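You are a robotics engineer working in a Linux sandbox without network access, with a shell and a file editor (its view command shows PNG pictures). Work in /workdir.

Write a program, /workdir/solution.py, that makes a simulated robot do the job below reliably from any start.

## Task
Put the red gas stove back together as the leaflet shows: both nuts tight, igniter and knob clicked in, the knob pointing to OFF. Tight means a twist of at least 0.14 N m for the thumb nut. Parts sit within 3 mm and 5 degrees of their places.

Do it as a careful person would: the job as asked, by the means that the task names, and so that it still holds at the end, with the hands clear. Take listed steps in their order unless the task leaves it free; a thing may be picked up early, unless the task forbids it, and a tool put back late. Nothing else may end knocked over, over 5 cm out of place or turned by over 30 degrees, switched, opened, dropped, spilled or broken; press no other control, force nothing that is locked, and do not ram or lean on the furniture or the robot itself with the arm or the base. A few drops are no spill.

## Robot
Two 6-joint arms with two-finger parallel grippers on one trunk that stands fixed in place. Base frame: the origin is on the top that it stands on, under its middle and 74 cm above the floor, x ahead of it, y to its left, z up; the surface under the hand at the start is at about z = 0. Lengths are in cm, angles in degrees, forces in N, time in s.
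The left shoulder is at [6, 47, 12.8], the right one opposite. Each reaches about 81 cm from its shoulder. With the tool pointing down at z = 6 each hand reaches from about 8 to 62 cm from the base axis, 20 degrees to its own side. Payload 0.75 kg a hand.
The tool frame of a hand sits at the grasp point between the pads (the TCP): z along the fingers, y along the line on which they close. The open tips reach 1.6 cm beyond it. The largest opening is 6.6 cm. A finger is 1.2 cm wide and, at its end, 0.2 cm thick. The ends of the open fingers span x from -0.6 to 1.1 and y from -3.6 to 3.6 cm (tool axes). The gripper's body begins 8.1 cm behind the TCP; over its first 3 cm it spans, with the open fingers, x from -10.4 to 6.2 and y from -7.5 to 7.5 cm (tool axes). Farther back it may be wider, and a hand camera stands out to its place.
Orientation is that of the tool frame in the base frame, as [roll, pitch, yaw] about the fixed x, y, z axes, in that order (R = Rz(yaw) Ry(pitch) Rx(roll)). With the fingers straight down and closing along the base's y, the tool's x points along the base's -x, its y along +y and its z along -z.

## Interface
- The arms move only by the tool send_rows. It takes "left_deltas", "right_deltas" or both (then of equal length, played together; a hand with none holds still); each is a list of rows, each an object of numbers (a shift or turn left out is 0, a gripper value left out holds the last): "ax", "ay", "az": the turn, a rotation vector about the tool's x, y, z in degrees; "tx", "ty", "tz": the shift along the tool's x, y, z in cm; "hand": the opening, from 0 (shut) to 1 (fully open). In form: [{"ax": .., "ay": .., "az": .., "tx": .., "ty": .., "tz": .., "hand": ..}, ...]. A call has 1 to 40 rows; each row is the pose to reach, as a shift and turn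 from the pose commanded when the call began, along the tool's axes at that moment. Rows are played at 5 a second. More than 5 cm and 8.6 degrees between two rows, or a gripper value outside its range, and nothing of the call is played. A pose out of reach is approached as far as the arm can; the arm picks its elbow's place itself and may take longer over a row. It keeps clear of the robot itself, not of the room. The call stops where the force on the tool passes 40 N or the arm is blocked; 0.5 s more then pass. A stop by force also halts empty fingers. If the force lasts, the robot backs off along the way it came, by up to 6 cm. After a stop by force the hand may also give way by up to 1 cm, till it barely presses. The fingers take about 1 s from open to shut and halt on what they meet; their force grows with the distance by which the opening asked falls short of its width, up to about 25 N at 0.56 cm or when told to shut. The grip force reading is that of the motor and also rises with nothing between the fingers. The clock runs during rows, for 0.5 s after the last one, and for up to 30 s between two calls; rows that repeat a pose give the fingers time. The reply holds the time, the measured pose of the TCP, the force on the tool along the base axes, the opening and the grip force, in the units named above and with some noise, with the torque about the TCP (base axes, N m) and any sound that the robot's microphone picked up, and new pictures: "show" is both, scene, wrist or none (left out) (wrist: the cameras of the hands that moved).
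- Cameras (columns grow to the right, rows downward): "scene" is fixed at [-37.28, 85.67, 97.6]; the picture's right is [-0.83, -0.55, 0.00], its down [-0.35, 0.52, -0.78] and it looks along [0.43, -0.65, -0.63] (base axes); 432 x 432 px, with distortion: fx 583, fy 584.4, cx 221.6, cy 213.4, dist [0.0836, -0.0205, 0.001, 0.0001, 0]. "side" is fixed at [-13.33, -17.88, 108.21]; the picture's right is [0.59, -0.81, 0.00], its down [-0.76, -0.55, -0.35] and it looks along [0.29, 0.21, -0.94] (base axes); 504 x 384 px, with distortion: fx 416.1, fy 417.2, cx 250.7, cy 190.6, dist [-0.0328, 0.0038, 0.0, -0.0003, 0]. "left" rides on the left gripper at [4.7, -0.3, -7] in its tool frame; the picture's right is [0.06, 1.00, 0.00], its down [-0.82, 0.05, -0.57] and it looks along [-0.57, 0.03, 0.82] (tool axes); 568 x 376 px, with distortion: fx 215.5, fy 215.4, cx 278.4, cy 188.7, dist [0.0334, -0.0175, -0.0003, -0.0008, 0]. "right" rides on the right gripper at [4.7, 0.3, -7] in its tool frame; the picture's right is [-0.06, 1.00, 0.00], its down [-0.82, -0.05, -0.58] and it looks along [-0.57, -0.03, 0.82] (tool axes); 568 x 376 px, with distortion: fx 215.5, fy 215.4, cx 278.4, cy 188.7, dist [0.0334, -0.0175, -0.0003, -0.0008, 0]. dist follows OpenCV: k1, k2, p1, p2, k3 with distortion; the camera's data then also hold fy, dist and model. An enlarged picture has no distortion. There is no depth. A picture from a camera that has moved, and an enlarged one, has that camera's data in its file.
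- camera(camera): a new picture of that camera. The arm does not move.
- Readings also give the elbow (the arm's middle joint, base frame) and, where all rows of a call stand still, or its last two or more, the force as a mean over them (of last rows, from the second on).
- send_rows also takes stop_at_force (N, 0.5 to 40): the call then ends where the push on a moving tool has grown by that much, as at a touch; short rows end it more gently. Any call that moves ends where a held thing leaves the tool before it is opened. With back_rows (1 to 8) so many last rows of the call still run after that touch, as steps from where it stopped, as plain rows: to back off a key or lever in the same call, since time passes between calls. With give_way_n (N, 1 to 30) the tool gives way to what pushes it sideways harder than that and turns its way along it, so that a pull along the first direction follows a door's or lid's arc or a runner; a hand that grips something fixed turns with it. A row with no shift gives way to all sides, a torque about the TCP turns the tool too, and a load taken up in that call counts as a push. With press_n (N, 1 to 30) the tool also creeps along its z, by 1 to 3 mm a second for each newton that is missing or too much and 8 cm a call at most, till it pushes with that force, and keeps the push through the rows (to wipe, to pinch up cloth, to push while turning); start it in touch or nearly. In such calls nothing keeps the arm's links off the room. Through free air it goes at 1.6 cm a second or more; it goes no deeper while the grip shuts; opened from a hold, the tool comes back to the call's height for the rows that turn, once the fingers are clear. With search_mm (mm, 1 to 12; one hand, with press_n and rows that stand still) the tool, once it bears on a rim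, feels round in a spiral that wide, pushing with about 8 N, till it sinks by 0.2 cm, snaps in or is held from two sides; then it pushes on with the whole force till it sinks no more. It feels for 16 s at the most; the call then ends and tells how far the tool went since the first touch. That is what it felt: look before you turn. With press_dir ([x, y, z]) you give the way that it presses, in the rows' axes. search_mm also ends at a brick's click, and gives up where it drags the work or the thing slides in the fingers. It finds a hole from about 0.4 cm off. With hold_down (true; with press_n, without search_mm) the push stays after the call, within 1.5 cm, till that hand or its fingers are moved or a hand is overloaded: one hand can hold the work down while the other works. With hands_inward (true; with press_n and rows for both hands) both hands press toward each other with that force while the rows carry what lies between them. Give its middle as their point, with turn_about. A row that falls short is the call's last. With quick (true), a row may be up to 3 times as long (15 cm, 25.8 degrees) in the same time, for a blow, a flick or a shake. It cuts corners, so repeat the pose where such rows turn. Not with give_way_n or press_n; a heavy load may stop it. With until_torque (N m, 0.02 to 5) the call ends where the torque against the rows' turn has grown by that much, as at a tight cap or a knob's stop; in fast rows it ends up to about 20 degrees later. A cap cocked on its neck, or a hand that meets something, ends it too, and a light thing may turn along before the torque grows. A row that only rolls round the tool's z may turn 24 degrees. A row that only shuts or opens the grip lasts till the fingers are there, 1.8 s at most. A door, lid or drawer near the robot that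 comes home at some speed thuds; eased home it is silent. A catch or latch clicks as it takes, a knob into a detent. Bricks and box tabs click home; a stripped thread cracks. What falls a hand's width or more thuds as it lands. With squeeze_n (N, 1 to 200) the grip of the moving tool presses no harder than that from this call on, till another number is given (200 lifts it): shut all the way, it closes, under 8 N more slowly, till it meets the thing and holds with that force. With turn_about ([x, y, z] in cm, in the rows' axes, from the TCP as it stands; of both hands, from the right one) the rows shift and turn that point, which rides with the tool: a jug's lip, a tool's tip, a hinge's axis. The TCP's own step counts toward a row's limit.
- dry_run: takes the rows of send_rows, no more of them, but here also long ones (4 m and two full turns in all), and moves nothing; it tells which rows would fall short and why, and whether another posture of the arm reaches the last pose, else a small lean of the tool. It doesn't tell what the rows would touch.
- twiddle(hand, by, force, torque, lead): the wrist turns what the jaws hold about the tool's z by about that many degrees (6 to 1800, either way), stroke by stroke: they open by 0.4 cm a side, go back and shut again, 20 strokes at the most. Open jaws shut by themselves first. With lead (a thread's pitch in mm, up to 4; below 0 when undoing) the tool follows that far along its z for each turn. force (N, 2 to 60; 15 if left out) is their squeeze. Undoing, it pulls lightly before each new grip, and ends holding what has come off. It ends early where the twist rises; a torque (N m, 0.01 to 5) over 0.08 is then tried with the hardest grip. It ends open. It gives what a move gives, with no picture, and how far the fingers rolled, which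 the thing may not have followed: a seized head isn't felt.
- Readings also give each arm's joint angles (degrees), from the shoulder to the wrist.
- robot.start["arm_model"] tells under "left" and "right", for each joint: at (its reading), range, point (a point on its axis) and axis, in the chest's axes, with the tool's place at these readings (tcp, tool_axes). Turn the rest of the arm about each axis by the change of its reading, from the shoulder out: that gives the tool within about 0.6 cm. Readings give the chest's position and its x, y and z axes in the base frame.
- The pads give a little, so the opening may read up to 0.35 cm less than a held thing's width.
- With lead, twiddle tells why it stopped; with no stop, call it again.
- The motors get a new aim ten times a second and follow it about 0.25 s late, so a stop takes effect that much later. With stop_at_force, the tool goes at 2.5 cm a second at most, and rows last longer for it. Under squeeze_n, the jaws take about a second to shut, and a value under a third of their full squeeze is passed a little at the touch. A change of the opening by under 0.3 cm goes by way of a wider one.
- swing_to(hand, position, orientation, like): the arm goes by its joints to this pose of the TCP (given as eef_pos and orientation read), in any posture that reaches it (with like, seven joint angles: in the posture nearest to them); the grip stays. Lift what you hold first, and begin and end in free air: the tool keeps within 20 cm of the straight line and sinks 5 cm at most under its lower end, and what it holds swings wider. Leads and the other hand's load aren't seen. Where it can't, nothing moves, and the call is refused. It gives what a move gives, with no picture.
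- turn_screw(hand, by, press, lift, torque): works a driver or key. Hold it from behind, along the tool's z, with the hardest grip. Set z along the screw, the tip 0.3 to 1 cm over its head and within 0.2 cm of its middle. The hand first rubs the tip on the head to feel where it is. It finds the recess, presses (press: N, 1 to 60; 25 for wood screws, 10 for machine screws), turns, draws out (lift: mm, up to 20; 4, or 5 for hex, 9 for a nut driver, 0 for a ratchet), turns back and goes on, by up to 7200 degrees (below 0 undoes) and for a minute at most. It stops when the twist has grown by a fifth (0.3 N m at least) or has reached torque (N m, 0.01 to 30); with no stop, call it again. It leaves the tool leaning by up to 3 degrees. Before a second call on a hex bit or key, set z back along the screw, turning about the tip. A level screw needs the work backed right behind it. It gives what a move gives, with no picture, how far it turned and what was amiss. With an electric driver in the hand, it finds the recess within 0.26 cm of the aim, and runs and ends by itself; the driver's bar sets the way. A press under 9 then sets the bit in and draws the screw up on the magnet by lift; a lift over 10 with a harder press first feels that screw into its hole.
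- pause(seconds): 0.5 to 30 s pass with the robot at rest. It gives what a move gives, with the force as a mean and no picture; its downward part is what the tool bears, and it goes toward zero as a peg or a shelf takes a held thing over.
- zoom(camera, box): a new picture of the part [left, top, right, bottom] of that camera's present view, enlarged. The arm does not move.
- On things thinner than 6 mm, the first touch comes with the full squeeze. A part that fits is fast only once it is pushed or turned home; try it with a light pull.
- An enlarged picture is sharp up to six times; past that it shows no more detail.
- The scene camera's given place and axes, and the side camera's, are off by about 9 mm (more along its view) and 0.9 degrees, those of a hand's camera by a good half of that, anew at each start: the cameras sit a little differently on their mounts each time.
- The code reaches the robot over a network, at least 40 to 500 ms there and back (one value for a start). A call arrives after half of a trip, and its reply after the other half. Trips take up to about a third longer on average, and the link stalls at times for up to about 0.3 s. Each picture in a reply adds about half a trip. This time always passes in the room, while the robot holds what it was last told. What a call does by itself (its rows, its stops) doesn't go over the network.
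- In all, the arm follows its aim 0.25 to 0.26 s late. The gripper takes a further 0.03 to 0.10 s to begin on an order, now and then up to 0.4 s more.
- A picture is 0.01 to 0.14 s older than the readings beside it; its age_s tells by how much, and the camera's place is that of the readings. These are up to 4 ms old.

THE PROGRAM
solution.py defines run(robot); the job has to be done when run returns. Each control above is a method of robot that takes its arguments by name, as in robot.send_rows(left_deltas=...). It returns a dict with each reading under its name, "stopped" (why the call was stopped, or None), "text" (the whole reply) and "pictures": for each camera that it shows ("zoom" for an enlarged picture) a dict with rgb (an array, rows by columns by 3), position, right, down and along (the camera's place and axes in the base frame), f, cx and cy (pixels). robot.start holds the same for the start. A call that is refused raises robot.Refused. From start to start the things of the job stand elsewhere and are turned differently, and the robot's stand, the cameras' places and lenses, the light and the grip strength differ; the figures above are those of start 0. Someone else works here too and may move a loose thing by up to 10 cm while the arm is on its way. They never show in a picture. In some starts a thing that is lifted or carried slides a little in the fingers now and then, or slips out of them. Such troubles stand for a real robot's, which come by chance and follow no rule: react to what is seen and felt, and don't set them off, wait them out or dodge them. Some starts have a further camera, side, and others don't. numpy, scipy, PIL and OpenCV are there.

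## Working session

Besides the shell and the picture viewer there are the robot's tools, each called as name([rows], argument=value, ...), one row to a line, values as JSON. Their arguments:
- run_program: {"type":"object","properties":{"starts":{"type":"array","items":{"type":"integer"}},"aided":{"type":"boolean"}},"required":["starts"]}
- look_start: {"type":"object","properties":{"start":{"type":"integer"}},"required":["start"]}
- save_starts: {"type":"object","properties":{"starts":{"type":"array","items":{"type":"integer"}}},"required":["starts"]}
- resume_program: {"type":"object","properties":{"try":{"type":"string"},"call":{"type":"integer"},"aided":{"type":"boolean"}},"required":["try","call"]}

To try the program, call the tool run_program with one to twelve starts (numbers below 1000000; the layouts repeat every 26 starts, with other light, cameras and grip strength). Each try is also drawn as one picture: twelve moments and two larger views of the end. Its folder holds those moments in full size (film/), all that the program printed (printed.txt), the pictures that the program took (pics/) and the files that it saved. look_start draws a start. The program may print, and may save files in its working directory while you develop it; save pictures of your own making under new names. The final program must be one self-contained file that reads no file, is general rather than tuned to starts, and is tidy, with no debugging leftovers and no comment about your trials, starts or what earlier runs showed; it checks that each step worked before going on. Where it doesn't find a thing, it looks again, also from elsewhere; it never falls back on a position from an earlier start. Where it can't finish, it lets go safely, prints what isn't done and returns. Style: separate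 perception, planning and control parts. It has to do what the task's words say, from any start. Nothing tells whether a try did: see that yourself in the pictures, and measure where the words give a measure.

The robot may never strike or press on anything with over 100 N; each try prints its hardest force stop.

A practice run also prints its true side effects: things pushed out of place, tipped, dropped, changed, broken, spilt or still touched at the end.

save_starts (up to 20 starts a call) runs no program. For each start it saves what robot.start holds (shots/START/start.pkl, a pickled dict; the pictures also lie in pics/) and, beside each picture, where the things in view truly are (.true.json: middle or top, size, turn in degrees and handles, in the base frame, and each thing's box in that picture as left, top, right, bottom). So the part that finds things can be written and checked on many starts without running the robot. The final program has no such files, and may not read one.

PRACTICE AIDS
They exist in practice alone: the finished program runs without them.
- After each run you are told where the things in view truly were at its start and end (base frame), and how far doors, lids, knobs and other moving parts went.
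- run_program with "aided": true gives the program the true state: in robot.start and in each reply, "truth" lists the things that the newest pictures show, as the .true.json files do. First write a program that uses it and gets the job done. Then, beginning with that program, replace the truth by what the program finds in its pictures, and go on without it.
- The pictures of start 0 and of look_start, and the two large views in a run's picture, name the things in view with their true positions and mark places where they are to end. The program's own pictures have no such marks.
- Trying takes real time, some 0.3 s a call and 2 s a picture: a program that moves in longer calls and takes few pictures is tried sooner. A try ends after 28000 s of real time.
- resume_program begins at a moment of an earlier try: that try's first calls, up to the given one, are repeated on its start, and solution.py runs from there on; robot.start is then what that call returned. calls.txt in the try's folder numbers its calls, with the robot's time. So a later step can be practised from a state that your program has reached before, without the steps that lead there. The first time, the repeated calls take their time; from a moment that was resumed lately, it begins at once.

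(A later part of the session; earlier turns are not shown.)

```bash
cd /workdir && cat src/20_models.py
```

```text
# ======================================================================================
# Models of the hand, the stove and its parts; each part's origin is under its middle
# ======================================================================================

FULL_OPENING = 6.6
TIPS = np.array([0.3, 0.0, 1.6])  # between the fingers' ends, in the tool's frame
PAD = np.array([0.3, 0.0, 1.1])   # where things are held


def finger_section(opening, side, z, x, y):
    return [(TIPS[0] + a, side * (opening / 2 + b), z) for a in x for b in y]


def finger_solids(opening):
    """Both fingers in the tool's frame."""
    solids = []
    for side in (-1, 1):
        end = finger_section(opening, side, TIPS[2], (-0.5, 0.5), (0.0, 0.17))
        middle = finger_section(opening, side, -2.5, (-1.93, 1.29), (0.39, 1.94))
        root = (finger_section(opening, side, -4.3, (-2.6, 1.65), (0.55, 2.7))
                + finger_section(opening, side, -5.4, (-3.0, 2.6), (0.6, 2.8))
                + finger_section(opening, side, -8.0, (-3.0, 2.6), (0.6, 2.8)))
        solids += [Block(end + middle, 'finger'), Block(middle + root, 'finger', traced=False)]
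    return solids


def grid(x, y, z, step):
    """Points that fill a box."""
    return np.array(list(itertools.product(*(np.linspace(a, b, int((b - a) / step) + 2) for a, b in (x, y, z)))))


def finger_points(opening):
    """Points on the fingers, in the tool's frame."""
    points = []
    for z in np.r_[np.linspace(TIPS[2], -2.5, 11), np.linspace(-3.4, -8, 6)]:
        back, front, inner, outer = (np.interp(-z, (-TIPS[2], 2.5, 4.3, 5.4), row) for row in (
            (-0.5, -1.93, -2.6, -3.0), (0.5, 1.29, 1.65, 2.6), (0.0, 0.39, 0.55, 0.6), (0.17, 1.94, 2.7, 2.8)))
        for side in (-1, 1):
            points += finger_section(opening, side, z, np.linspace(back, front, 5), (inner, outer))
    return np.array(points)


HAND_POINTS = np.concatenate([grid((-10.4, 6.2), (-3.5, 3.5), (-12, -8.1), 2.5), grid((3.2, 6.2), (-2, 2), (-7, -6), 2),
                              grid((-3.5, 3.5), (-7.5, 7.5), (-12, -8.1), 2.5), grid((-3, 3), (-3, 3), (-22, -14), 3)])


def robot_solids(shoulders):
    """The pole in the middle and the arms' stands."""
    solids = [Lathe([(0, 0), (5.3, 0), (5.3, 5), (4, 12), (3, 60), (0, 60)], 'finger')]
    for x, y, _ in shoulders:
        solids += [Lathe([(0, 0), (10.8, 0), (10.8, 1.2), (6.5, 1.2), (6.5, 16), (0, 16)], 'finger', (x, y)),
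                   box((x - 21, x), (y - 5.5, y + 5.5), (0, 6), 'finger')]
    return solids


def hole(radius, z, at=(0, 0)):
    return Lathe([(radius, z + 0.01), (0, z + 0.01)], 'unknown', at=at)


# The stove's origin is under the burner, x points to the gas canister and -y to the word OFF.
FOOT, FLOOR, BRACKET, SOCKET_TOP, LEDGE, RIM, SHAFT_TOP = 1.51, 1.79, 2.59, 3.91, 5.95, 6.55, 7.7
STUDS = (0.0, -5.8), (0.0, 5.8)
SOCKET, SHAFT = (4.0, 0.0), (14.87, -7.25)
STUD_TOP = 3.53


def case_solids():
    well, walls = 9.45, (FOOT, RIM)
    arch = [(14.8 + 4.7 * np.cos(a), 4.27 + 4.23 * np.sin(a)) for a in np.linspace(0, np.pi, 17)]
    solids = [box((-well, well), (-well, well), (FOOT, FLOOR), 'floor'),
              box((-1.58, 1.58), (-7.6, 7.6), (BRACKET - 0.2, BRACKET), 'steel'),
              box((10.12, 19.54), (-11.3, -4.51), (FOOT, RIM - 0.03), 'black', bevel=0.2),
              slab([(10.1, FOOT), (19.5, FOOT), *arch], (-4.34, 11.27), 'red', traced=False),
              Lathe([(0.75, FLOOR), (0.75, SOCKET_TOP), (0.345, SOCKET_TOP), (0.345, 2.5), (0, 2.5)], 'black', SOCKET),
              Lathe([(0.39, BRACKET), (0.39, 3.15), (0.27, 3.45), (0, 3.45)], 'brass'),
              Lathe([(0.29, RIM), (0.29, SHAFT_TOP - 0.15), (0.2, SHAFT_TOP), (0, SHAFT_TOP)], 'brass', SHAFT)]
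    for side, stud in zip((-1, 1), STUDS):
        solids += [box((-10.12, 10.12), (side * well, side * 11.3), walls, 'red', bevel=0.1),
                   box((side * well, side * 10.12), (-well, well), walls, 'red', bevel=0.1),
                   Lathe([(0.285, BRACKET), (0.285, STUD_TOP - 0.15), (0.2, STUD_TOP), (0, STUD_TOP)], 'steel', stud),
                   *(box((end * 7.04, end * well), (side * 7.04, side * well), (LEDGE - 0.1, LEDGE), 'steel')
                     for end in (-1, 1))]
    return solids


def body_solids():
    return [box((-1.39, 1.39), (-7.2, 7.2), (0, 0.26), 'cast'), *(hole(0.39, 0.26, stud) for stud in STUDS),
            Lathe([(1.33, 0.26), (1.33, 3.72), (2.8, 3.72), (2.8, 4.8), (2.27, 4.8), (2.27, 4.04),
                   (0.9, 4.04), (0.9, 0.4), (0, 0.4)], 'cast')]


SLOTS = [turn(z=45 + 90 * n) @ shift(10.02) @ turn(z=180) for n in range(4)]
PLATE_TOP, SLOT_TOP = 0.25, 1.47


def plate_solids():
    solids = [box((-9.25, 9.25), (-9.25, 9.25), (PLATE_TOP - 0.05, PLATE_TOP), 'steel'), hole(5.19, PLATE_TOP),
              Lathe([(5.5, PLATE_TOP), (5.5, 2.0), (5.19, 2.0), (5.19, PLATE_TOP + 0.02)], 'steel')]
    for slot in SLOTS:
        solids += [box((-1.43, 1.43), (-0.5, 0.5), (PLATE_TOP, SLOT_TOP), 'steel', slot),
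                   box((-1.24, 1.24), (-0.29, 0.29), (SLOT_TOP, SLOT_TOP + 0.01), 'unknown', slot)]
    return solids


def ring_solids():
    return [Lathe([(1.62, 0), (2.2, 0), (2.2, 0.5), (2.75, 0.5), (2.9, 1.7), (1.62, 1.7), (1.62, 0)], 'brass')]


def cap_solids():
    return [Lathe([(0, 0), (1.55, 0), (1.55, 0.46), (2.8, 0.46), (2.8, 1.26), (0, 1.6)], 'black')]


def knob_solids():
    """The pointer lies along +x."""
    return [rod(1.8, (0, 1.18), 'black'), box((-1.71, 1.71), (-0.55, 0.55), (0.9, 2.8), 'black', bevel=0.2),
            box((0.2, 1.47), (-0.16, 0.16), (2.8, 2.81), 'white')]


def nut_solids():
    return [Lathe([(0.32, 0), (0.7, 0), (0.7, 0.45), (1.07, 0.45), (1.07, 1.35), (0.95, 1.6), (0.32, 1.6), (0.32, 0)],
                  'brass'), hole(0.32, 1.58)]


def igniter_solids():
    return [Lathe([(0, 0), (0.3, 0), (0.3, 1.05), (0, 1.05)], 'unknown', traced=False),
            Lathe([(0, 1.05), (0.6, 1.05), (0.6, 3.78), (0.4, 4.2), (0, 4.2)], 'white'), rod(0.11, (4.2, 5.5), 'cast')]


def prong_solids():
    """The origin is under the tab and the long arm lies along +x."""
    sides = (-0.15, 0.15)
    return [slab([(-1.1, 0), (1.1, 0), (1.1, 1.9), (-1.1, 1.9)], sides, 'black'),
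            slab([(-1.1, 1.83), (1.1, 1.83), (2.0, 3.24), (2.0, 4.3), (-2.0, 4.3), (-2.0, 3.01)], sides, 'black'),
            slab([(1.99, 3.24), (6.0, 3.74), (6.0, 4.3), (1.99, 4.3)], sides, 'black')]


IGNITER_IN_BOARD = shift(z=0.8)
PRONGS_IN_RACK = [shift(y=y, z=1.2) for y in (-6, -2, 2, 6)]


def board_solids():
    """The origin is under the igniter's holder."""
    return [box((-14.5, 2.5), (-2.2, 2.2), (0, 0.5), 'wood'), rod(1.1, (0.5, 1.86), 'wood')]


def rack_solids():
    return [box((-2.5, 4.5), (-8, 8), (0, 1.12), 'wood'),
            *(box((-1.63, 1.63), (-0.68, 0.68), (-0.08, 1.15), 'wood', seat) for seat in PRONGS_IN_RACK)]


def filled(solids, content, places):
    """A holder's solids together with those of what it holds."""
    return solids + [solid.moved(place) for place in places for solid in content]


def leaflet_solids():
    """The origin is at the middle of its foot; it leans toward +x."""
    return [slab([(0, 0), (0.4, 0), (13.6, 26.3), (13.2, 26.5)], (-21, 21), 'white')]


@dataclass(eq=False)
class Kind:
    """A kind of thing and the way to hold it."""

    name: str
    solids: list
    period: float = 360.0  # the turn after which it looks the same; 0 for a round thing
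    grips: tuple = ()      # (point between the pads, heading of the hand) for upright grasps
    width: float = 0.0     # between the pads when held
    gape: float = 0.0      # opening of the fingers round it
    stands: bool = True    # whether it can be set down upright on the table
    on_axis: bool = False  # whether it must be held on the wrist's axis
    lying: tuple = ()      # other ways in which it can rest on the table

    def __post_init__(self):
        self.skin = np.concatenate([solid.skin(1.0) for solid in self.solids])
        self.middle = (self.skin.min(0) + self.skin.max(0)) / 2
        self.size = 2 * np.linalg.norm(self.skin - self.middle, axis=1).max()
        self.pad = PAD * (not self.on_axis, 1, 1)
        self.turns = [turn(z=angle) for angle in np.arange(0, 360, self.period or 15)]


def across(point, headings=(0, 180)):
    return [(np.array(point, float), angle) for angle in headings]


CASE = Kind('stove', case_solids())
LEAFLET = Kind('leaflet', leaflet_solids())
BOARD = Kind('parts board', board_solids())
RACK = Kind('prong rack', rack_solids())
IGNITER = Kind('igniter', igniter_solids(), 0, across((0, 0, 2.6), (0,)), 1.1, 3.2, stands=False)
BODY = Kind('burner body', body_solids(), 180, across((0, 0, 4.1), range(0, 180, 15)), 5.56, FULL_OPENING)
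NUT = Kind('thumb nut', nut_solids(), 0, across((0, 0, 1.05), (0,)), 2.11, 3.6, on_axis=True,
           lying=(shift(x=-0.8, z=1.07) @ turn(y=90),))
PLATE = Kind('drip plate', plate_solids(), 90,
             [grip for angle in range(-30, 31, 15)
              for grip in across(rotation(angle * UP) @ (5.35, 0, 1.15), (angle + 90, angle - 90))], 0.3, 2.2)
RING = Kind('flame ring', ring_solids(), 0, across((0, 0, 1.15), (0,)), 5.7, FULL_OPENING)
CAP = Kind('burner cap', cap_solids(), 0, across((0, 0, 1.05), (0,)), 5.55, FULL_OPENING)
PRONG = Kind('pan prong', prong_solids(), 360, across((0.3, 0, 2.8)), 0.25, 2.0, stands=False)
KNOB = Kind('stove knob', knob_solids(), 360, across((0, 0, 2.0)), 1.05, 3.0)


class Thing:
    """A thing and its pose, given in the frame of what holds it: another thing, a hand or, if None, the table."""

    def __init__(self, kind, local, holder=None):
        self.kind, self.local, self.holder = kind, local, holder

    @property
    def frame(self):
        return self.local if self.holder is None else self.holder.frame @ self.local

    def put(self, frame, holder=None):
        self.local = frame if holder is None else inverse(holder.frame) @ frame
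        self.holder = holder

    def rides_on(self, other):
        return self.holder is other or (isinstance(self.holder, Thing) and self.holder.rides_on(other))


@dataclass
class Seat:
    """A place for a thing, in the frame of its holder."""

    holder: Thing
    local: np.ndarray
    depth: float = 0.0  # how far the thing sinks after it first meets the holder
    push: float = 0.0   # the force, in N, that it may take to get it home
    lean: float = 45.0  # the most that the hand may lean there

    @property
    def frame(self):
        return self.local if self.holder is None else self.holder.frame @ self.local


class Scene:
    """What is known to be on the table."""

    def __init__(self, shoulders):
        self.robot = (robot_solids(shoulders), np.eye(4))
        self.things = []

    def all(self, kind):
        return [thing for thing in self.things if thing.kind is kind]

    def one(self, kind):
        return next(iter(self.all(kind)), None)

    def bodies(self, *left_out):
        return [(thing.kind.solids, thing.frame) for thing in self.things if thing not in left_out]

    def obstacles(self, *left_out):
        return [*self.bodies(*left_out), self.robot]
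```

```bash
cd /workdir && cat src/30_edges.py src/35_find.py src/40_calibration.py
```

```text
# ======================================================================================
# Perception: fitting a solid's edges to pictures
# ======================================================================================

class View:
    """A picture, the pose of its camera (x right, y down, z along), the fingers in it and the table's tone."""

    def __init__(self, picture, frame=None, fingers=(), table=None):
        self.fingers, self.table = list(fingers), table
        self.rgb = np.ascontiguousarray(picture['rgb'])
        self.smooth = cv2.GaussianBlur(self.rgb.astype(np.float32), (0, 0), 0.6)
        self.size = np.array(self.rgb.shape[1::-1])
        self.focal = np.array([picture['f'], picture.get('fy', picture['f'])], float)
        self.centre = np.array([picture['cx'], picture['cy']], float)
        self.lens = np.asarray(picture.get('dist', np.zeros(5)), float)
        left, _, right = np.linalg.svd(np.c_[picture['right'], picture['down'], picture['along']])
        self.read_frame = pose(picture['position'], left @ right)
        self.frame = self.read_frame if frame is None else frame

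    def distort(self, flat):
        k1, k2, p1, p2, k3 = self.lens
        x, y = flat[..., 0], flat[..., 1]
        square = np.minimum(x * x + y * y, 3.0)
        gain = 1 + square * (k1 + square * (k2 + square * k3))
        return np.stack([x * gain + 2 * p1 * x * y + p2 * (square + 2 * x * x),
                         y * gain + 2 * p2 * x * y + p1 * (square + 2 * y * y)], -1)

    def project(self, points):
        local = apply(inverse(self.frame), points)
        flat = np.where(local[..., 2:] > 0.5, local[..., :2] / np.maximum(local[..., 2:], 0.5), 99.0)
        return self.distort(flat) * self.focal + self.centre

    def rays(self, pixels):
        wanted = (np.asarray(pixels, float) - self.centre) / self.focal
        flat = wanted.copy()
        for _ in range(6):
            flat += wanted - self.distort(flat)
        return unit(np.concatenate([flat, np.ones_like(flat[..., :1])], -1)) @ self.frame[:3, :3].T

    def on_plane(self, pixels, height):
        """Where the rays through these pixels meet the level plane at that height."""
        rays, eye = self.rays(pixels), self.frame[:3, 3]
        return eye + rays * ((height - eye[2]) / np.minimum(rays[..., 2:], -1e-3))

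    def holds(self, pixels, margin=0.0):
        return ((pixels >= margin) & (pixels <= self.size - 1 - margin)).all(-1)

    def colours(self, pixels):
        """Colours at a two-dimensional array of pixels."""
        return cv2.remap(self.smooth, pixels.astype(np.float32), None, cv2.INTER_CUBIC,
                         borderMode=cv2.BORDER_REPLICATE)


def tone(colours):
    """Brightness and two hues on a logarithmic scale, so that differences ignore exposure."""
    red, green, blue = np.moveaxis(np.log(np.maximum(colours, 0) + 20.0), -1, 0)
    return np.stack([(red + green + blue) / 3, red - green, green - blue], -1)


class Trace:
    """The visible edges of one body in one view, with the colour step expected across each."""

    def __init__(self, view, solids, frame, others, spacing=5.0):
        self.view = view
        eye = view.frame[:3, 3]
        local_eye = apply(inverse(frame), eye)
        scale = np.median([distance(solid.centre, local_eye) for solid in solids]) / view.focal[0]
        self.step = spacing * scale
        pieces = [piece for solid in solids if solid.traced for piece in solid.outline(local_eye, self.step)]
        sharp, tangents, points = (np.concatenate(column) for column in zip(*pieces))
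        edge = np.concatenate([np.full(len(piece[0]), n) for n, piece in enumerate(pieces)])
        index = np.flatnonzero(view.holds(view.project(apply(frame, sharp)), 4))
        world = apply(frame, sharp[index])
        pixels = view.project(world)
        along = unit(view.project(world + 0.01 * tangents[index] @ frame[:3, :3].T) - pixels)
        across = np.c_[-along[:, 1], along[:, 0]]
        rays = np.concatenate([unit(world - eye), view.rays(pixels + 1.3 * across),
                               view.rays(pixels - 1.3 * across)])
        depth, paint, normal, owner = (np.split(column, 3) for column in
                                       cast_rays([(solids, frame), *view.fingers, *others], eye, rays))
        keep = depth[0] > np.linalg.norm(world - eye, axis=1) - 0.06
        keep &= (owner[1] == 0) | (owner[2] == 0)
        keep &= (paint[1] != paint[2]) | ((normal[1] * normal[2]).sum(1) < 0.8)
        sides = [tone(PAINT_COLOURS[paint[n]] * (0.5 + 0.5 * np.clip(normal[n][:, 2:], 0, 1))) for n in (1, 2)]
        self.index, self.edge = index[keep], edge[index[keep]]
        self.points, self.tangents = points[self.index], tangents[self.index]
        self.expected = (sides[0] - sides[1])[keep]
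        unknown = PAINT_NAMES.index('unknown')
        self.open_minded = ((paint[1] == unknown) | (paint[2] == unknown))[keep]

    def search(self, frame, reach):
        """Looks across each edge for colour steps, and rates how well each fits the expected one."""
        world = apply(frame, self.points)
        self.anchor = self.view.project(world)
        along = unit(self.view.project(world + 0.01 * self.tangents @ frame[:3, :3].T) - self.anchor)
        self.across = np.c_[-along[:, 1], along[:, 0]]
        offsets = np.arange(-reach - 2.5, reach + 2.6, 0.5)
        line = self.anchor[:, None] + offsets[:, None] * self.across[:, None]
        profile = sum(self.view.colours(line + side * along[:, None]) for side in (-1.2, 0, 1.2)) / 3
        slope = np.linalg.norm(profile[:, 2:] - profile[:, :-2], axis=2)[:, 2:-2]
        before, peak, after = slope[:, :-2], slope[:, 1:-1], slope[:, 2:]
        tones = tone(profile)
        step = tones[:, 8:] - tones[:, :-8]
        expected = self.expected[:, None]
        share = (step[..., 1:] * expected[..., 1:]).sum(2) / ((expected[..., 1:] ** 2).sum(2) + 1e-3)
        hue_error = np.linalg.norm(step[..., 1:] - np.clip(share, 0.45, 1.8)[..., None] * expected[..., 1:], axis=2)
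        hue_error /= 0.2 + 0.25 * np.linalg.norm(expected[..., 1:], axis=2) + 0.15 * np.abs(step[..., 0])
        light = step[..., 0] * np.sign(expected[..., 0])
        light_error = np.maximum(0.6 * np.abs(expected[..., 0]) - 0.2 - light, 0) / 0.35
        likeness = np.where(self.open_minded[:, None], 0.7, np.exp(-hue_error ** 2 - light_error ** 2))
        strength = np.tanh(np.linalg.norm(step, axis=2) / 0.35) * np.tanh(np.maximum(peak - 2.5, 0) / 12)
        is_peak = (peak >= before) & (peak > after) & self.view.holds(line[:, 4:-4], 2)
        self.merit = np.where(is_peak, likeness * strength, 0)
        self.offsets = offsets[4:-4] + 0.25 * (before - after) / np.minimum(before - 2 * peak + after, -1e-6)

    def position(self, frame):
        return ((self.view.project(apply(frame, self.points)) - self.anchor) * self.across).sum(1)

    def match(self, frame, width):
        """For each point the offset to the likeliest step near it, and that step's weight."""
        gaps = self.offsets - self.position(frame)[:, None]
        weights = self.merit / (1 + (gaps / width) ** 2) ** 2
        rows, best = np.arange(len(gaps)), weights.argmax(1)
        return np.where(weights[rows, best] > 0, gaps[rows, best], 0), weights[rows, best]


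@dataclass
class Fit:
    frame: np.ndarray
    support: float
    points: int
    information: np.ndarray
    traces: list = field(default_factory=list)


def fit_pose(views, solids, start, spread, others=(), reach=8.0, pivot=np.eye(4)):
    """Moves a body from start till its edges lie on those in the views.

    spread is the doubt about start: shifts along and turns about the axes of the body's pivot frame.
    Support is the share of its visible edges that the pictures bear out.
    """
    prior = np.diag(1 / np.asarray(spread, float) ** 2)
    back = inverse(pivot)

    def placed(vector):
        return start @ pivot @ from_vector(vector) @ back

    state, information, traces = np.zeros(6), prior, []
    stages = [reach / 2 ** n for n in range(8) if reach / 2 ** n > 3.5] + [3.0, 2.0]
    for stage in stages:
        traces = [Trace(view, solids, placed(state), others) for view in views]
        traces = [trace for trace in traces if len(trace.points) > 3]
        if not traces:
            return Fit(start, 0.0, 0, prior)
        slopes = []
        for trace in traces:
            trace.search(placed(state), np.ceil(stage))
            slopes.append(np.stack([trace.position(placed(state + 0.01 * axis)) / 0.01 for axis in np.eye(6)], 1))
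        slopes = np.concatenate(slopes)
        for width in np.geomspace(stage, max(stage / 3, 0.8), 5):
            gaps, weights = map(np.concatenate, zip(*(trace.match(placed(state), width) for trace in traces)))
            weighted = slopes.T * weights
            information = weighted @ slopes + prior
            state = state + np.linalg.solve(information, weighted @ gaps - prior @ state)
    weights = np.concatenate([trace.match(placed(state), 1.5)[1] for trace in traces])
    return Fit(placed(state), float((weights > 0.15).mean()), len(weights), information, traces)




# ======================================================================================
# Perception: finding things by their colours
# ======================================================================================

# For each paint its tone less the table's, and how far that varies.
TONES = {
    'table': ((-0.1, 0.0, 0.0), (0.5, 0.07, 0.07)), 'red': ((-0.85, 1.3, 0.4), (0.6, 0.3, 0.25)),
    'steel': ((0.0, 0.23, 0.19), (0.4, 0.08, 0.09)), 'cast': ((-0.4, 0.21, 0.17), (0.45, 0.08, 0.09)),
    'floor': ((-0.95, 0.44, 0.43), (0.35, 0.17, 0.15)), 'black': ((-1.25, 0.25, 0.23), (0.42, 0.15, 0.2)),
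    'brass': ((-0.45, 0.38, 1.2), (0.5, 0.1, 0.33)), 'wood': ((-0.4, 0.46, 0.77), (0.4, 0.09, 0.2)),
    'white': ((0.1, 0.23, 0.17), (0.5, 0.15, 0.1)),
}


def table_tone(pictures):
    """The tone of the table top: the bluest wide surface in these pictures."""
    tones = np.concatenate([tone(picture['rgb'][:180:4, ::4].astype(float)).reshape(-1, 3) for picture in pictures])
    blueness = -tones[:, 1:].sum(1)
    return np.median(tones[np.abs(blueness - np.percentile(blueness, 88)) < 0.05], axis=0)


def paint_shares(view, pixels):
    """How well each paint matches at these pixels, from 0 to 1."""
    column, row = np.moveaxis(np.clip(np.rint(pixels), 0, view.size - 1).astype(int), -1, 0)
    tones = tone(view.smooth[row, column]) - view.table
    shares = np.full((*tones.shape[:-1], len(PAINTS)), 0.5, np.float32)
    for name, (mean, spread) in TONES.items():
        likeness = 1.6 * np.exp(-0.5 * (((tones - mean) / spread) ** 2).sum(-1))
        shares[..., PAINT_NAMES.index(name)] = np.minimum(likeness, 1)
    return shares


def pixel_grid(low, high, step):
    return np.stack(np.meshgrid(*(np.arange(a, b, step) for a, b in zip(low, high))), -1)


class Chart:
    """What paint the views show over a level grid, at any height, where nothing known is in the way."""

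    def __init__(self, views, known, middle, half, step):
        self.step, self.layers, self.sources = step, {}, []
        self.cells = pixel_grid(np.subtract(middle, half), np.add(middle, half), step)
        for view in views:
            pixels = pixel_grid((1.5, 1.5), view.size + 2, 4)
            depth, _, _, owner = cast_rays([*view.fingers, *known], view.frame[:3, 3], view.rays(pixels).reshape(-1, 3))
            hidden = np.where(owner >= 0, depth, np.inf).reshape(pixels.shape[:2]).astype(np.float32)
            self.sources.append((view, paint_shares(view, pixel_grid((0, 0), view.size, 1)),
                                 cv2.erode(hidden, np.ones((3, 3)))))

    def layer(self, height):
        if height not in self.layers:
            points = np.dstack([self.cells, np.full(self.cells.shape[:2], height)])
            total = np.full((*points.shape[:2], 1), 1e-12, np.float32)
            sums = total * np.r_[0.6, np.full(len(PAINTS) - 1, 0.15)].astype(np.float32)
            for view, shares, hidden in self.sources:
                pixels = view.project(points)
                seen = np.nonzero(view.holds(pixels, 1))
                column, row = np.rint(pixels[seen]).astype(int).T
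                span = np.linalg.norm(points[seen] - view.frame[:3, 3], axis=1)
                free = hidden[row // 4, column // 4] > span + 3
                weight = (free * ((view.frame[2, 3] - height) / span ** 3) ** 2)[:, None]
                total[seen] += weight
                sums[seen] += weight * shares[row, column]
            self.layers[height] = np.ascontiguousarray(np.moveaxis(sums / total, 2, 0))
        return self.layers[height]

    def mean(self, points, paints):
        """For each cell, how well these points match their paints when their origin lies on it."""
        rows, columns = self.cells.shape[:2]
        total = np.zeros((rows, columns), np.float32)
        for (x, y), z, paint in zip(np.rint(points[:, :2] / self.step).astype(int), points[:, 2], paints):
            if abs(x) < columns and abs(y) < rows:
                part = self.layer(float(np.rint(z / 0.8) * 0.8))[paint]
                total[max(-y, 0):rows - max(y, 0), max(-x, 0):columns - max(x, 0)] += (
                    part[max(y, 0):rows + min(y, 0), max(x, 0):columns + min(x, 0)])
        return total / len(points)

    def candidates(self, solids, rest, yaws, period, count):
        """(score, pose) of the places where a body in this resting pose matches best."""
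        skin = apply(rest, np.concatenate([solid.skin(1.0) for solid in solids]))
        low, high = skin.min(0)[:2], skin.max(0)[:2]
        step = np.sqrt(np.prod(high - low)) / 11
        gap = 0.6 + 0.25 * min(skin[:, 2].max(), 6)
        flat = pixel_grid(low - gap - 2 * step, high + gap + 2 * step, step)
        ground, eye = np.c_[flat.reshape(-1, 2), np.zeros(flat.size // 2)], 1e4 * UP
        rays = unit(ground - eye)
        depth, paint, _, owner = cast_rays([(solids, rest)], eye, rays)
        tops = eye + depth[:, None] * rays
        inside = np.flatnonzero((owner == 0) & (tops[:, 2] < 10))
        away = step * cv2.distanceTransform((owner < 0).reshape(flat.shape[:2]).astype(np.uint8), cv2.DIST_L2, 5)
        outside = np.flatnonzero((away > gap) & (away < gap + 1.5 * step))
        outside = outside[::len(outside) // 40 + 1]
        scores = np.array([self.mean(apply(turn(z=yaw), tops[inside]), paint[inside])
                           * self.mean(apply(turn(z=yaw), ground[outside]), 0 * outside) ** 2 for yaw in yaws])
        found = []
        for _ in range(count):
            best = np.unravel_index(scores.argmax(), scores.shape)
            place = self.cells[best[1:]]
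            found.append((float(scores[best]), shift(*place) @ turn(z=yaws[best[0]]) @ rest))
            near = np.linalg.norm(self.cells - place, axis=2) < max(4 * step, 2.0)
            alike = np.abs(wrap(np.subtract(yaws, yaws[best[0]]), period or 360)) < 35
            scores[alike[:, None, None] & near] = 0
        return found


def coverage(view, solids, frame, others):
    """How many pixels a body covers in a view, and how well they match its paints."""
    corners = view.project(apply(frame, np.concatenate([solid.skin(3.0) for solid in solids])))
    low, high = np.clip([corners.min(0), corners.max(0)], 0, view.size - 1)
    if (high - low).min() < 2:
        return 0.0, 0.0
    step = max(np.sqrt(np.prod(high - low)) / 30, 1)
    pixels = pixel_grid(low, high, step).reshape(-1, 2)
    _, paint, _, owner = cast_rays([(solids, frame), *view.fingers, *others], view.frame[:3, 3], view.rays(pixels))
    own = np.flatnonzero(owner == 0)
    if len(own) < 4:
        return 0.0, 0.0
    return len(own) * step ** 2, float(paint_shares(view, pixels[own])[np.arange(len(own)), paint[own]].mean())


def verify(views, solids, start, known, reach=6.0):
    """Fits a body that lies on the table in the two views that show most of it; rates it from 0 to 1."""
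    views = sorted(views, key=lambda view: -coverage(view, solids, start, known)[0])[:2]
    lying = pose(axes=start[:3, :3].T)
    fit = fit_pose(views, solids, start, (1, 1, 0.1, 0.3, 0.3, 10), known, reach, pivot=lying)
    areas, shares = np.array([coverage(view, solids, fit.frame, known) for view in views]).T
    return fit.support * (areas @ shares) / (areas.sum() + 20), fit.frame


# ======================================================================================
# Perception: calibrating an arm and its camera
# ======================================================================================

def best_fit(views, solids, starts, spread, others=(), reach=8.0, enough=0.75, **options):
    """The best of the fits from several starts; the first that is good enough ends the search."""
    best = None
    for start in starts:
        fit = fit_pose(views, solids, start, spread, others, reach, **options)
        if best is None or fit.support * np.sqrt(fit.points) > best.support * np.sqrt(best.points):
            best = fit
        if best.support >= enough:
            break
    return best


def around(frame, step):
    """The frame itself, then eight frames beside it."""
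    moves = sorted(itertools.product((0, -step, step), repeat=2), key=np.linalg.norm)
    return [frame @ shift(*move) for move in moves]


def find_fingers(pictures, mount, opening):
    """The camera's pose in the tool's frame, from the fingers' outline in pictures taken at several places."""
    tool = shift(z=50) @ turn(x=180)
    brightest = np.max([picture['rgb'] for picture in pictures], axis=0)
    view = View(dict(pictures[0], rgb=brightest), tool @ mount)
    fit = best_fit([view], finger_solids(opening), around(tool, 0.6), (0.5, 0.5, 0.5, 0.5, 0.5, 0.5),
                   reach=12, enough=1.0)
    return inverse(fit.frame) @ view.frame, fit


def whitener(information, floor):
    """Turns a pose's error into independent errors of unit size."""
    covariance = np.linalg.inv(information) + np.diag(np.repeat(floor, 3) ** 2.0)
    return np.linalg.cholesky(np.linalg.inv(covariance)).T


def calibrate(chain, mount, finger_fit, sightings, stove):
    """Joint offsets, camera mount and stove pose that best explain (joints, stove in camera, fit) sightings."""
    doubt = np.r_[0.5, 0.5, 0.5, 1.5, 1.5, 1.5, np.full(6, np.inf), np.inf, np.inf, 0.1, 0.05, 0.05, np.inf]
    finger_weight = whitener(finger_fit.information, (0.03, 0.05))
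    weights = [whitener(fit.information, (0.05, 0.12)) for _, _, fit in sightings]

    def errors(state):
        camera = inverse(from_vector(state[6:12])) @ mount
        placed = stove @ from_vector(state[12:])
        seen = [weight @ to_vector(inverse(chain.forward(joints + state[:6]) @ camera @ sight) @ placed)
                for (joints, sight, _), weight in zip(sightings, weights)]
        return np.concatenate([state / doubt, finger_weight @ state[6:12], *seen])

    result = least_squares(errors, np.zeros(18), loss='soft_l1', f_scale=2.0)
    state, misfits = result.x, np.linalg.norm(result.fun[24:].reshape(-1, 6), axis=1)
    return state[:6], inverse(from_vector(state[6:12])) @ mount, stove @ from_vector(state[12:]), misfits
```

```bash
cd /workdir && cat src/50_chain.py src/60_plans.py src/70_arm.py
```

```text
# ======================================================================================
# Planning: the arms' kinematics
# ======================================================================================

class Chain:
    """One arm. Its joints: waist, shoulder (0 = upright), elbow (0 = straight), roll, pitch, roll."""

    LOWEST = np.array([-170, -85, 12, -170, 12, -168])
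    HIGHEST = np.array([170, 77, 163, 170, 123, 168])

    def __init__(self, model, chest):
        shoulder, elbow, wrist = (np.array(model['point'][n]) for n in (1, 3, 5))
        self.shoulder = shoulder + chest
        self.links = distance(shoulder, elbow), distance(elbow, wrist), distance(wrist, model['tcp'])

    def frames(self, joints):
        """The poses of the elbow, the wrist and the tool."""
        elbow = pose(self.shoulder) @ turn(z=joints[0]) @ turn(y=joints[1]) @ shift(z=self.links[0])
        wrist = elbow @ turn(y=joints[2]) @ shift(z=self.links[1])
        return elbow, wrist, wrist @ turn(z=joints[3]) @ turn(y=joints[4]) @ pose(
            self.links[2] * UP, rotation(joints[5] * UP))

    def forward(self, joints):
        return self.frames(joints)[2]

    def solve(self, tool):
        """The joints for a pose of the tool, elbow up; beyond its reach the elbow comes out straight."""
        upper, fore, hand = self.links
        wrist = tool[:3, 3] - hand * tool[:3, 2] - self.shoulder
        bend = np.arccos(np.clip((wrist @ wrist - upper ** 2 - fore ** 2) / (2 * upper * fore), -1, 1))
        lean = np.arctan2(np.hypot(*wrist[:2]), wrist[2]) - np.arctan2(fore * np.sin(bend), upper + fore * np.cos(bend))
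        waist = heading(wrist)
        rest = (rotation(waist * UP) @ rotation((0, np.degrees(lean + bend), 0))).T @ tool[:3, :3]
        return np.r_[waist, np.degrees([lean, bend, np.arctan2(rest[1, 2], rest[0, 2]),
                                        np.arccos(np.clip(rest[2, 2], -1, 1)), np.arctan2(rest[2, 1], -rest[2, 0])])]

    def room(self, joints):
        """Degrees left to the nearest joint limit."""
        return float(np.minimum(joints - self.LOWEST, self.HIGHEST - joints).min())

    def slopes(self, joints, point):
        """How a point of the tool shifts for each degree of each joint (3 x 6)."""
        here = apply(self.forward(joints), point)
        return np.array([apply(self.forward(joints + 0.1 * axis), point) - here for axis in np.eye(6)]).T / 0.1


# ======================================================================================
# Planning: grasps and ways
# ======================================================================================

def hand_pose(position, azimuth=0.0, lean=0.0):
    """The tool pointing down, its camera looking along azimuth; a lean points the fingers that way too."""
    return pose(position) @ turn(z=azimuth) @ turn(y=180 - lean)


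def raised(frame, height):
    return shift(z=height) @ frame


def drawn_in(arm, tool, least_bend=18):
    """The pose itself, or the nearest one toward the shoulder that the arm reaches."""
    inward = pose(0.25 * unit((arm.chain.shoulder - tool[:3, 3]) * (1, 1, 0)))
    for _ in range(200):
        if arm.chain.solve(tool)[2] > least_bend:
            break
        tool = inward @ tool
    return tool


def clearance(tool, opening, obstacles):
    """The room round the hand in cm; its body counts with 1 cm less than its fingers, and 2 cm is plenty."""
    return min(least_gap(apply(tool, finger_points(opening)), obstacles, 2.0),
               least_gap(apply(tool, HAND_POINTS), obstacles, 3.0) - 1.0)


def plan_way(arm, goal, obstacles, load=None):
    """Joint readings that lead over the obstacles to the goal; load holds the points of a held thing."""
    outline = np.concatenate([finger_points(arm.opening), HAND_POINTS, *([] if load is None else [load])])
    chain = arm.chain

    def room(joints):
        return least_gap(apply(chain.forward(joints + arm.offsets), outline), obstacles, 3.0)

    def climb(tool, height, radius):
        rise = max(height - tool[2, 3], 0)
        steps = [arm.solve(drawn_in(arm, raised(tool, part))) for part in np.linspace(0, rise, int(rise / 3) + 2)[1:]]
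        top = drawn_in(arm, raised(tool, rise))
        inward = (chain.shoulder - top[:3, 3]) * (1, 1, 0)
        if np.linalg.norm(inward) > radius:
            steps.append(arm.solve(pose(inward - radius * unit(inward)) @ top))
        return [np.clip(step, chain.LOWEST + 2, chain.HIGHEST - 2) for step in steps]

    end = arm.solve(goal)
    ends = room(arm.joints), room(end)
    ways = [[end]] + [climb(arm.frame, height, radius) + climb(goal, height, radius)[::-1] + [end]
                      for height in (10, 15, 20, 25, 31) for radius in (np.inf, 33)]
    best, best_slack = None, -np.inf
    for way in ways:
        steps = np.concatenate([np.linspace(a, b, int(np.abs(b - a).max() / 3) + 2)[1:]
                                for a, b in zip([arm.joints, *way], way)])
        places = np.array([apply(chain.forward(step + arm.offsets), TIPS) for step in steps])
        asides = [np.linalg.norm((places - apply(tool, TIPS))[:, :2], axis=1) for tool in (arm.frame, goal)]
        needed = np.minimum(np.minimum(*(0.8 * gap - 0.15 + 0.3 * aside for gap, aside in zip(ends, asides))), 2.5)
        slack = min(room(step) - need for step, need in zip(steps, needed))
        if slack > best_slack:
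            best, best_slack = way, slack
        if slack >= 0:
            break
    if best_slack < -1.5:
        raise Trouble(f'no free way for the {arm.side} arm')
    return best


@dataclass
class Move:
    """One arm takes a thing, seen as source, with the tool at grasp in its frame, and brings it to the seat."""

    arm: object
    grasp: np.ndarray
    source: np.ndarray
    seat: Seat
    cost: float


def grasps(kind, most_lean):
    """(cost, tool in the thing's frame) for the ways to hold it."""
    return [((lean / 15) ** 2 + 0.3 * (lean < 0), hand_pose(point, azimuth, lean) @ pose(-kind.pad))
            for point, azimuth in kind.grips for lean in (0, 8, 16, 24, 32, 40, -8, -16, -24, -32, -40)
            if abs(lean) <= most_lean]


def strain(arm, tool):
    """A cost for how near to its limits the arm is at this pose and just above it."""
    joints = arm.chain.solve(tool)
    room = min(arm.chain.room(joints), arm.chain.room(arm.chain.solve(raised(tool, 2.5))))
    return np.inf if room < 2 else max(14 - room, 0) ** 2 / 40 + (joints[5] / 200) ** 2 + (joints[3] / 100) ** 2


def best_turn(arm, kind, frame, grasp, obstacles):
    """(cost, pose) of the best among the equal poses of a thing, for the hand to be at it."""
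    best = np.inf, frame
    options = [(strain(arm, frame @ spin @ grasp), frame @ spin) for spin in kind.turns]
    for cost, option in sorted(options, key=lambda entry: entry[0]):
        if cost >= best[0]:
            break
        room = clearance(option @ grasp, kind.gape, obstacles)
        if room > 0.05:
            best = min(best, (cost + 0.2 / room, option), key=lambda entry: entry[0])
    return best


def plan_move(arms, kind, source, seat, obstacles):
    """The best way for one of the arms to bring a thing from source to the seat, or None."""
    best = None
    for extra, grasp in sorted(grasps(kind, seat.lean), key=lambda entry: entry[0]):
        for arm in arms:
            if best and extra >= best.cost:
                return best
            taking, taken = best_turn(arm, kind, source, grasp, obstacles)
            if np.isfinite(taking):
                cost = extra + taking + best_turn(arm, kind, seat.frame, grasp, obstacles)[0]
                if cost < (best.cost if best else np.inf):
                    best = Move(arm, grasp, taken, seat, cost)
    return best


def table_stops(scene, thing, arms):
    """Free places on the table to set a thing down in between, the handiest for all arms first."""
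    obstacles, stops = scene.obstacles(thing), []
    for x, y in itertools.product(np.arange(2, 54, 2.5), np.arange(-45, 46, 2.5)):
        reaches = [np.hypot(*(arm.chain.shoulder[:2] - (x, y))) for arm in arms]
        if max(reaches) < 68 and min(reaches) > 22:
            column = [(x, y, z) for z in (0.5, 2, 4, 8)]
            room = min(solid.gap(apply(inverse(frame), column)).min() for solids, frame in obstacles for solid in solids)
            room -= thing.kind.size / 2
            if room > 2:
                stops.append((max(max(reaches) - 54, 0) + 8 / room, x, y))
    return [Seat(None, shift(x, y)) for _, x, y in sorted(stops)]


def plan_step(scene, arms, thing, seat, spare_seats=()):
    """The next move toward the seat: straight there, or to a stop from which either arm takes it on."""
    obstacles, detour = scene.obstacles(thing), 6.0
    best = plan_move(arms, thing.kind, thing.frame, seat, obstacles)
    if best is None or best.cost > detour:
        least = best.cost if best else np.inf
        stops = list(spare_seats)
        if thing.kind.stands:
            stops += table_stops(scene, thing, arms)[:12:2] + table_stops(scene, thing, [nearest(arms, thing.frame)])[:3]
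        for stop in stops:
            second = plan_move(arms, thing.kind, stop.frame, seat, obstacles)
            first = second and second.cost + detour < least and plan_move(arms, thing.kind, thing.frame, stop, obstacles)
            if first and first.cost + second.cost + detour < least:
                best, least = first, first.cost + second.cost + detour
    return best


def nearest(arms, frame):
    return min(arms, key=lambda arm: distance(arm.chain.shoulder, frame[:3, 3]))


# ======================================================================================
# Control: one arm
# ======================================================================================

class Arm:
    """Moves one hand to true poses, allowing for its calibration and for the friction in its joints."""

    STIFFNESS = np.radians([43.0, 265.0, 227.0, 10.0, 37.0, 10.4])  # N m per degree
    ROW_SHIFT, ROW_TURN = 4.6, 8.0

    def __init__(self, robot, side):
        self.robot, self.side, self.sign = robot, side, 1 if side == 'left' else -1
        self.nominal, self.chain = (Chain(robot.start['arm_model'][side], np.array(robot.start['chest position']))
                                    for _ in range(2))
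        self.offsets = np.zeros(6)
        self.learnt = np.zeros((2, 6))
        self.sounds = []
        self.table = None
        self.note(robot.start)
        self.mount = inverse(self.read) @ View(robot.start['pictures'][side]).frame
        self.command = self.joints.copy()

    def note(self, reply):
        axes = Rotation.from_euler('xyz', reply[self.side + '_orientation'], degrees=True).as_matrix()
        self.read = pose(reply[self.side + '_eef_pos'], axes)
        self.joints = self.nominal.solve(self.read)
        self.opening = reply[self.side + '_width']
        self.sounds += [line for line in reply['text'].splitlines() if line.startswith('heard')]
        self.reply = reply

    @property
    def frame(self):
        """The true pose of the tool."""
        return self.chain.forward(self.joints + self.offsets)

    def solve(self, tool):
        """The joint readings at which the tool truly has this pose."""
        return self.chain.solve(tool) - self.offsets

    def slopes(self, point):
        return self.chain.slopes(self.joints + self.offsets, point)

    def error(self, goal, point):
        """Where a point of the tool is, less where it would be at the goal."""
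        return apply(self.frame, point) - apply(goal, point)

    # ---- friction ----

    def lags(self, joints):
        """How far each joint comes to rest from its command, after moving up (row 0) or down (row 1)."""
        lean = np.sin(np.radians(joints[1]))
        return self.learnt + [[-0.15, 0.05 + 0.35 * lean, -0.1, -0.08, -0.25, -0.12],
                              [0.15, max(1.25 + 1.9 * lean, 0.2), 0.8, 0.08, 0.25, 0.12]]

    def aim(self, joints, motion):
        """The command that brings the joints here in the course of this motion."""
        up, down = self.lags(joints)
        share = np.clip(motion / 0.04, -1, 1)
        return joints - (up + down) / 2 - share * (up - down) / 2

    def learn(self, goal, motion):
        moved = np.flatnonzero(np.abs(motion) >= 0.04)
        self.learnt[(motion[moved] < 0).astype(int), moved] += 0.25 * np.clip((self.joints - goal)[moved], -0.6, 0.6)
        self.learnt = np.clip(self.learnt, -1.5, 1.5)

    # ---- calls ----

    def rows_to(self, start, end):
        """Joint commands from start to end, as many as the limits of a row ask for."""
        for count in itertools.count(1):
            steps = np.linspace(start, end, count + 1)
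            frames = [self.nominal.forward(step) for step in steps]
            moves = np.array([to_vector(inverse(a) @ b) for a, b in zip(frames, frames[1:])])
            if (np.linalg.norm(moves.reshape(-1, 2, 3), axis=2) <= (self.ROW_SHIFT, self.ROW_TURN)).all():
                return list(steps[1:])

    def play(self, moves, openings=None, **options):
        """Sends poses, given in the frame of the commanded one, as rows."""
        rows = [dict(zip(('tx', 'ty', 'tz', 'ax', 'ay', 'az'), map(float, to_vector(move)))) for move in moves]
        if openings is not None:
            for row, opening in zip(rows, np.broadcast_to(openings, len(rows))):
                row['hand'] = float(np.clip(opening / FULL_OPENING, 0, 1))
        self.note(self.robot.send_rows(**{self.side + '_deltas': rows}, **options))

    def send(self, commands, opening=None, **options):
        """Plays joint commands."""
        steps = [step for a, b in zip([self.command, *commands], commands) for step in self.rows_to(a, b)]
        for first in range(0, len(steps), 40):
            back, part = inverse(self.nominal.forward(self.command)), steps[first:first + 40]
            self.play([back @ self.nominal.forward(step) for step in part], opening, **options)
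            self.command = part[-1]
            if self.reply['stopped'] or 'out of reach' in self.reply['text']:
                reason = self.reply['stopped'] or 'out of reach'
                self.take_stock()
                raise Trouble(f'the {self.side} arm stopped: {reason}')

    def take_stock(self):
        """Makes the command a known one again after a call that did not run as sent."""
        if 'commanded pose is now the measured one' in self.reply['text']:
            self.command = self.joints.copy()
        else:
            self.swing(self.aim(self.joints, np.zeros(6)))

    def swing(self, joints):
        """Goes by the joints to an absolute command; rows count from there on."""
        tool = self.nominal.forward(joints)
        angles = Rotation.from_matrix(tool[:3, :3]).as_euler('xyz', degrees=True)
        self.note(self.robot.swing_to(hand=self.side, position=tool[:3, 3].tolist(), orientation=angles.tolist(),
                                      like=[0, 0, 0, 90, 0, 90, 0]))
        self.command = np.array(joints, float)

    # ---- motions ----

    def follow(self, path, opening=None, free=True, hold=1, **options):
        """Runs through joint readings, then eases the command so that nothing creeps on."""
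        path = [self.joints, *path]
        commands = [self.aim(b, b - a) for a, b in zip(path, path[1:])]
        motion = path[-1] - path[-2]
        if len(path) > 2:
            commands.insert(0, self.aim(path[0], path[1] - path[0]))
        self.send(commands + commands[-1:] * hold + [self.aim(path[-1], 0 * motion)], opening, **options)
        if free:
            self.learn(path[-1], motion)

    def line(self, start, end, step):
        """Joint readings along a straight line, about step cm apart."""
        move = to_vector(inverse(start) @ end)
        count = int(max(np.linalg.norm(move[:3]) / step, np.linalg.norm(move[3:]) / 7)) + 1
        return [self.solve(drawn_in(self, blend(start, end, n / count), 12)) for n in range(1, count + 1)]

    def move(self, goal, step=1.0, **options):
        self.follow(self.line(self.frame, goal, step), **options)

    def rise(self, height, step=0.6, **options):
        self.move(raised(self.frame, height), step, free=False, **options)

    def nudged(self, point, move, which):
        """Joint readings that shift a point of the tool as nearly by move as the chosen joints can."""
        result = self.joints.copy()
        result[which] += np.linalg.lstsq(self.slopes(point)[:len(move), which], move, rcond=None)[0]
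        return result

    def settle(self, goal, point, within, heights, tries=5):
        """Corrects the pose till the point is that near its goal across, and between these heights over it.

        Small errors are taken out by the wrist alone, which sticks least.
        """
        for _ in range(tries):
            error = self.error(goal, point)
            aside, askew = np.hypot(*error[:2]), np.linalg.norm(rotation_vector(inverse(goal) @ self.frame))
            if askew > 1.5 or aside > 0.35 or not heights[0] < error[2] < heights[1]:
                self.follow([self.solve(goal)], hold=2)
            elif aside > within:
                self.follow([self.nudged(point, -error[:2], [3, 4])], hold=2)
            else:
                return

    def land(self, goal, point, within=0.05):
        """From just over the goal, lowers the point onto it by the shoulder alone, which drifts least."""
        for tries_left in range(5, -1, -1):
            error, slope = self.error(goal, point), self.slopes(point)[:, 1]
            miss = error[:2] - slope[:2] * error[2] / slope[2]
            if np.hypot(*miss) < within * (1.75 - 0.15 * tries_left) or not tries_left:
                break
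            self.follow([self.nudged(point, -miss, [3, 4])], hold=2)
        drop = np.eye(6)[1] * (max(error[2], 0) + 0.2) / -slope[2]
        self.follow([self.joints + drop * share for share in (0.35, 0.7, 1)], free=False)

    def give(self, point):
        """The turn of each joint, in degrees, that one newton of downward push at this point takes."""
        return -self.slopes(point)[2] / 100 / np.radians(1) / self.STIFFNESS

    def sink(self, goal, point):
        """Lowers the point in gentle steps till it is at the goal's height or is held up; tells how high it is then."""
        longest = np.clip(-8 * self.slopes(point)[2] @ self.give(point), 0.3, 0.7)
        height, stalls = self.error(goal, point)[2], 0
        while height > 0.04 and stalls < 2:
            step = min(height + 0.15, longest)
            self.move(raised(self.frame, -step), 0.25, free=False)
            before, height = height, self.error(goal, point)[2]
            stalls += before - height < 0.3 * step
        return height

    def press(self, force, point):
        """Bears down with about this force for a moment."""
        base, push = self.aim(self.joints, np.array([0, 1, 1, 0, 0, 0])), force * self.give(point)
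        self.send([base + share * push for share in (0.3, 0.65, 1, 1, 1)] + [base])

    def grip(self, opening, **options):
        self.send([self.command] * 2, opening, **options)

    # ---- camera ----

    def view(self, picture):
        tool = self.frame
        return View(picture, tool @ self.mount, [(finger_solids(self.opening), tool)], self.table)

    def look(self):
        """The picture that came with the last move, else a new one."""
        if self.side not in (self.reply.get('pictures') or ()):
            self.reply = dict(self.reply, pictures=self.robot.camera(camera=self.side)['pictures'])
        return self.view(self.reply['pictures'][self.side])

    def zoom(self, points):
        """An enlarged view of these points and their surroundings."""
        whole = self.view(self.robot.start['pictures'][self.side])
        pixels = np.clip(whole.project(points), 0, whole.size)
        low, high = pixels.min(0), pixels.max(0)
        share = np.clip(((high - low + 30) / whole.size).max() * 1.15, 1 / 4.5, 1)
        if share > 0.7:
            return self.look()
        half = share * whole.size / 2
        middle = np.clip((low + high) / 2, half, whole.size - half)
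        window = [int(value) for value in np.r_[middle - half, middle + half]]
        return self.view(self.robot.zoom(camera=self.side, box=window)['pictures']['zoom'])
```

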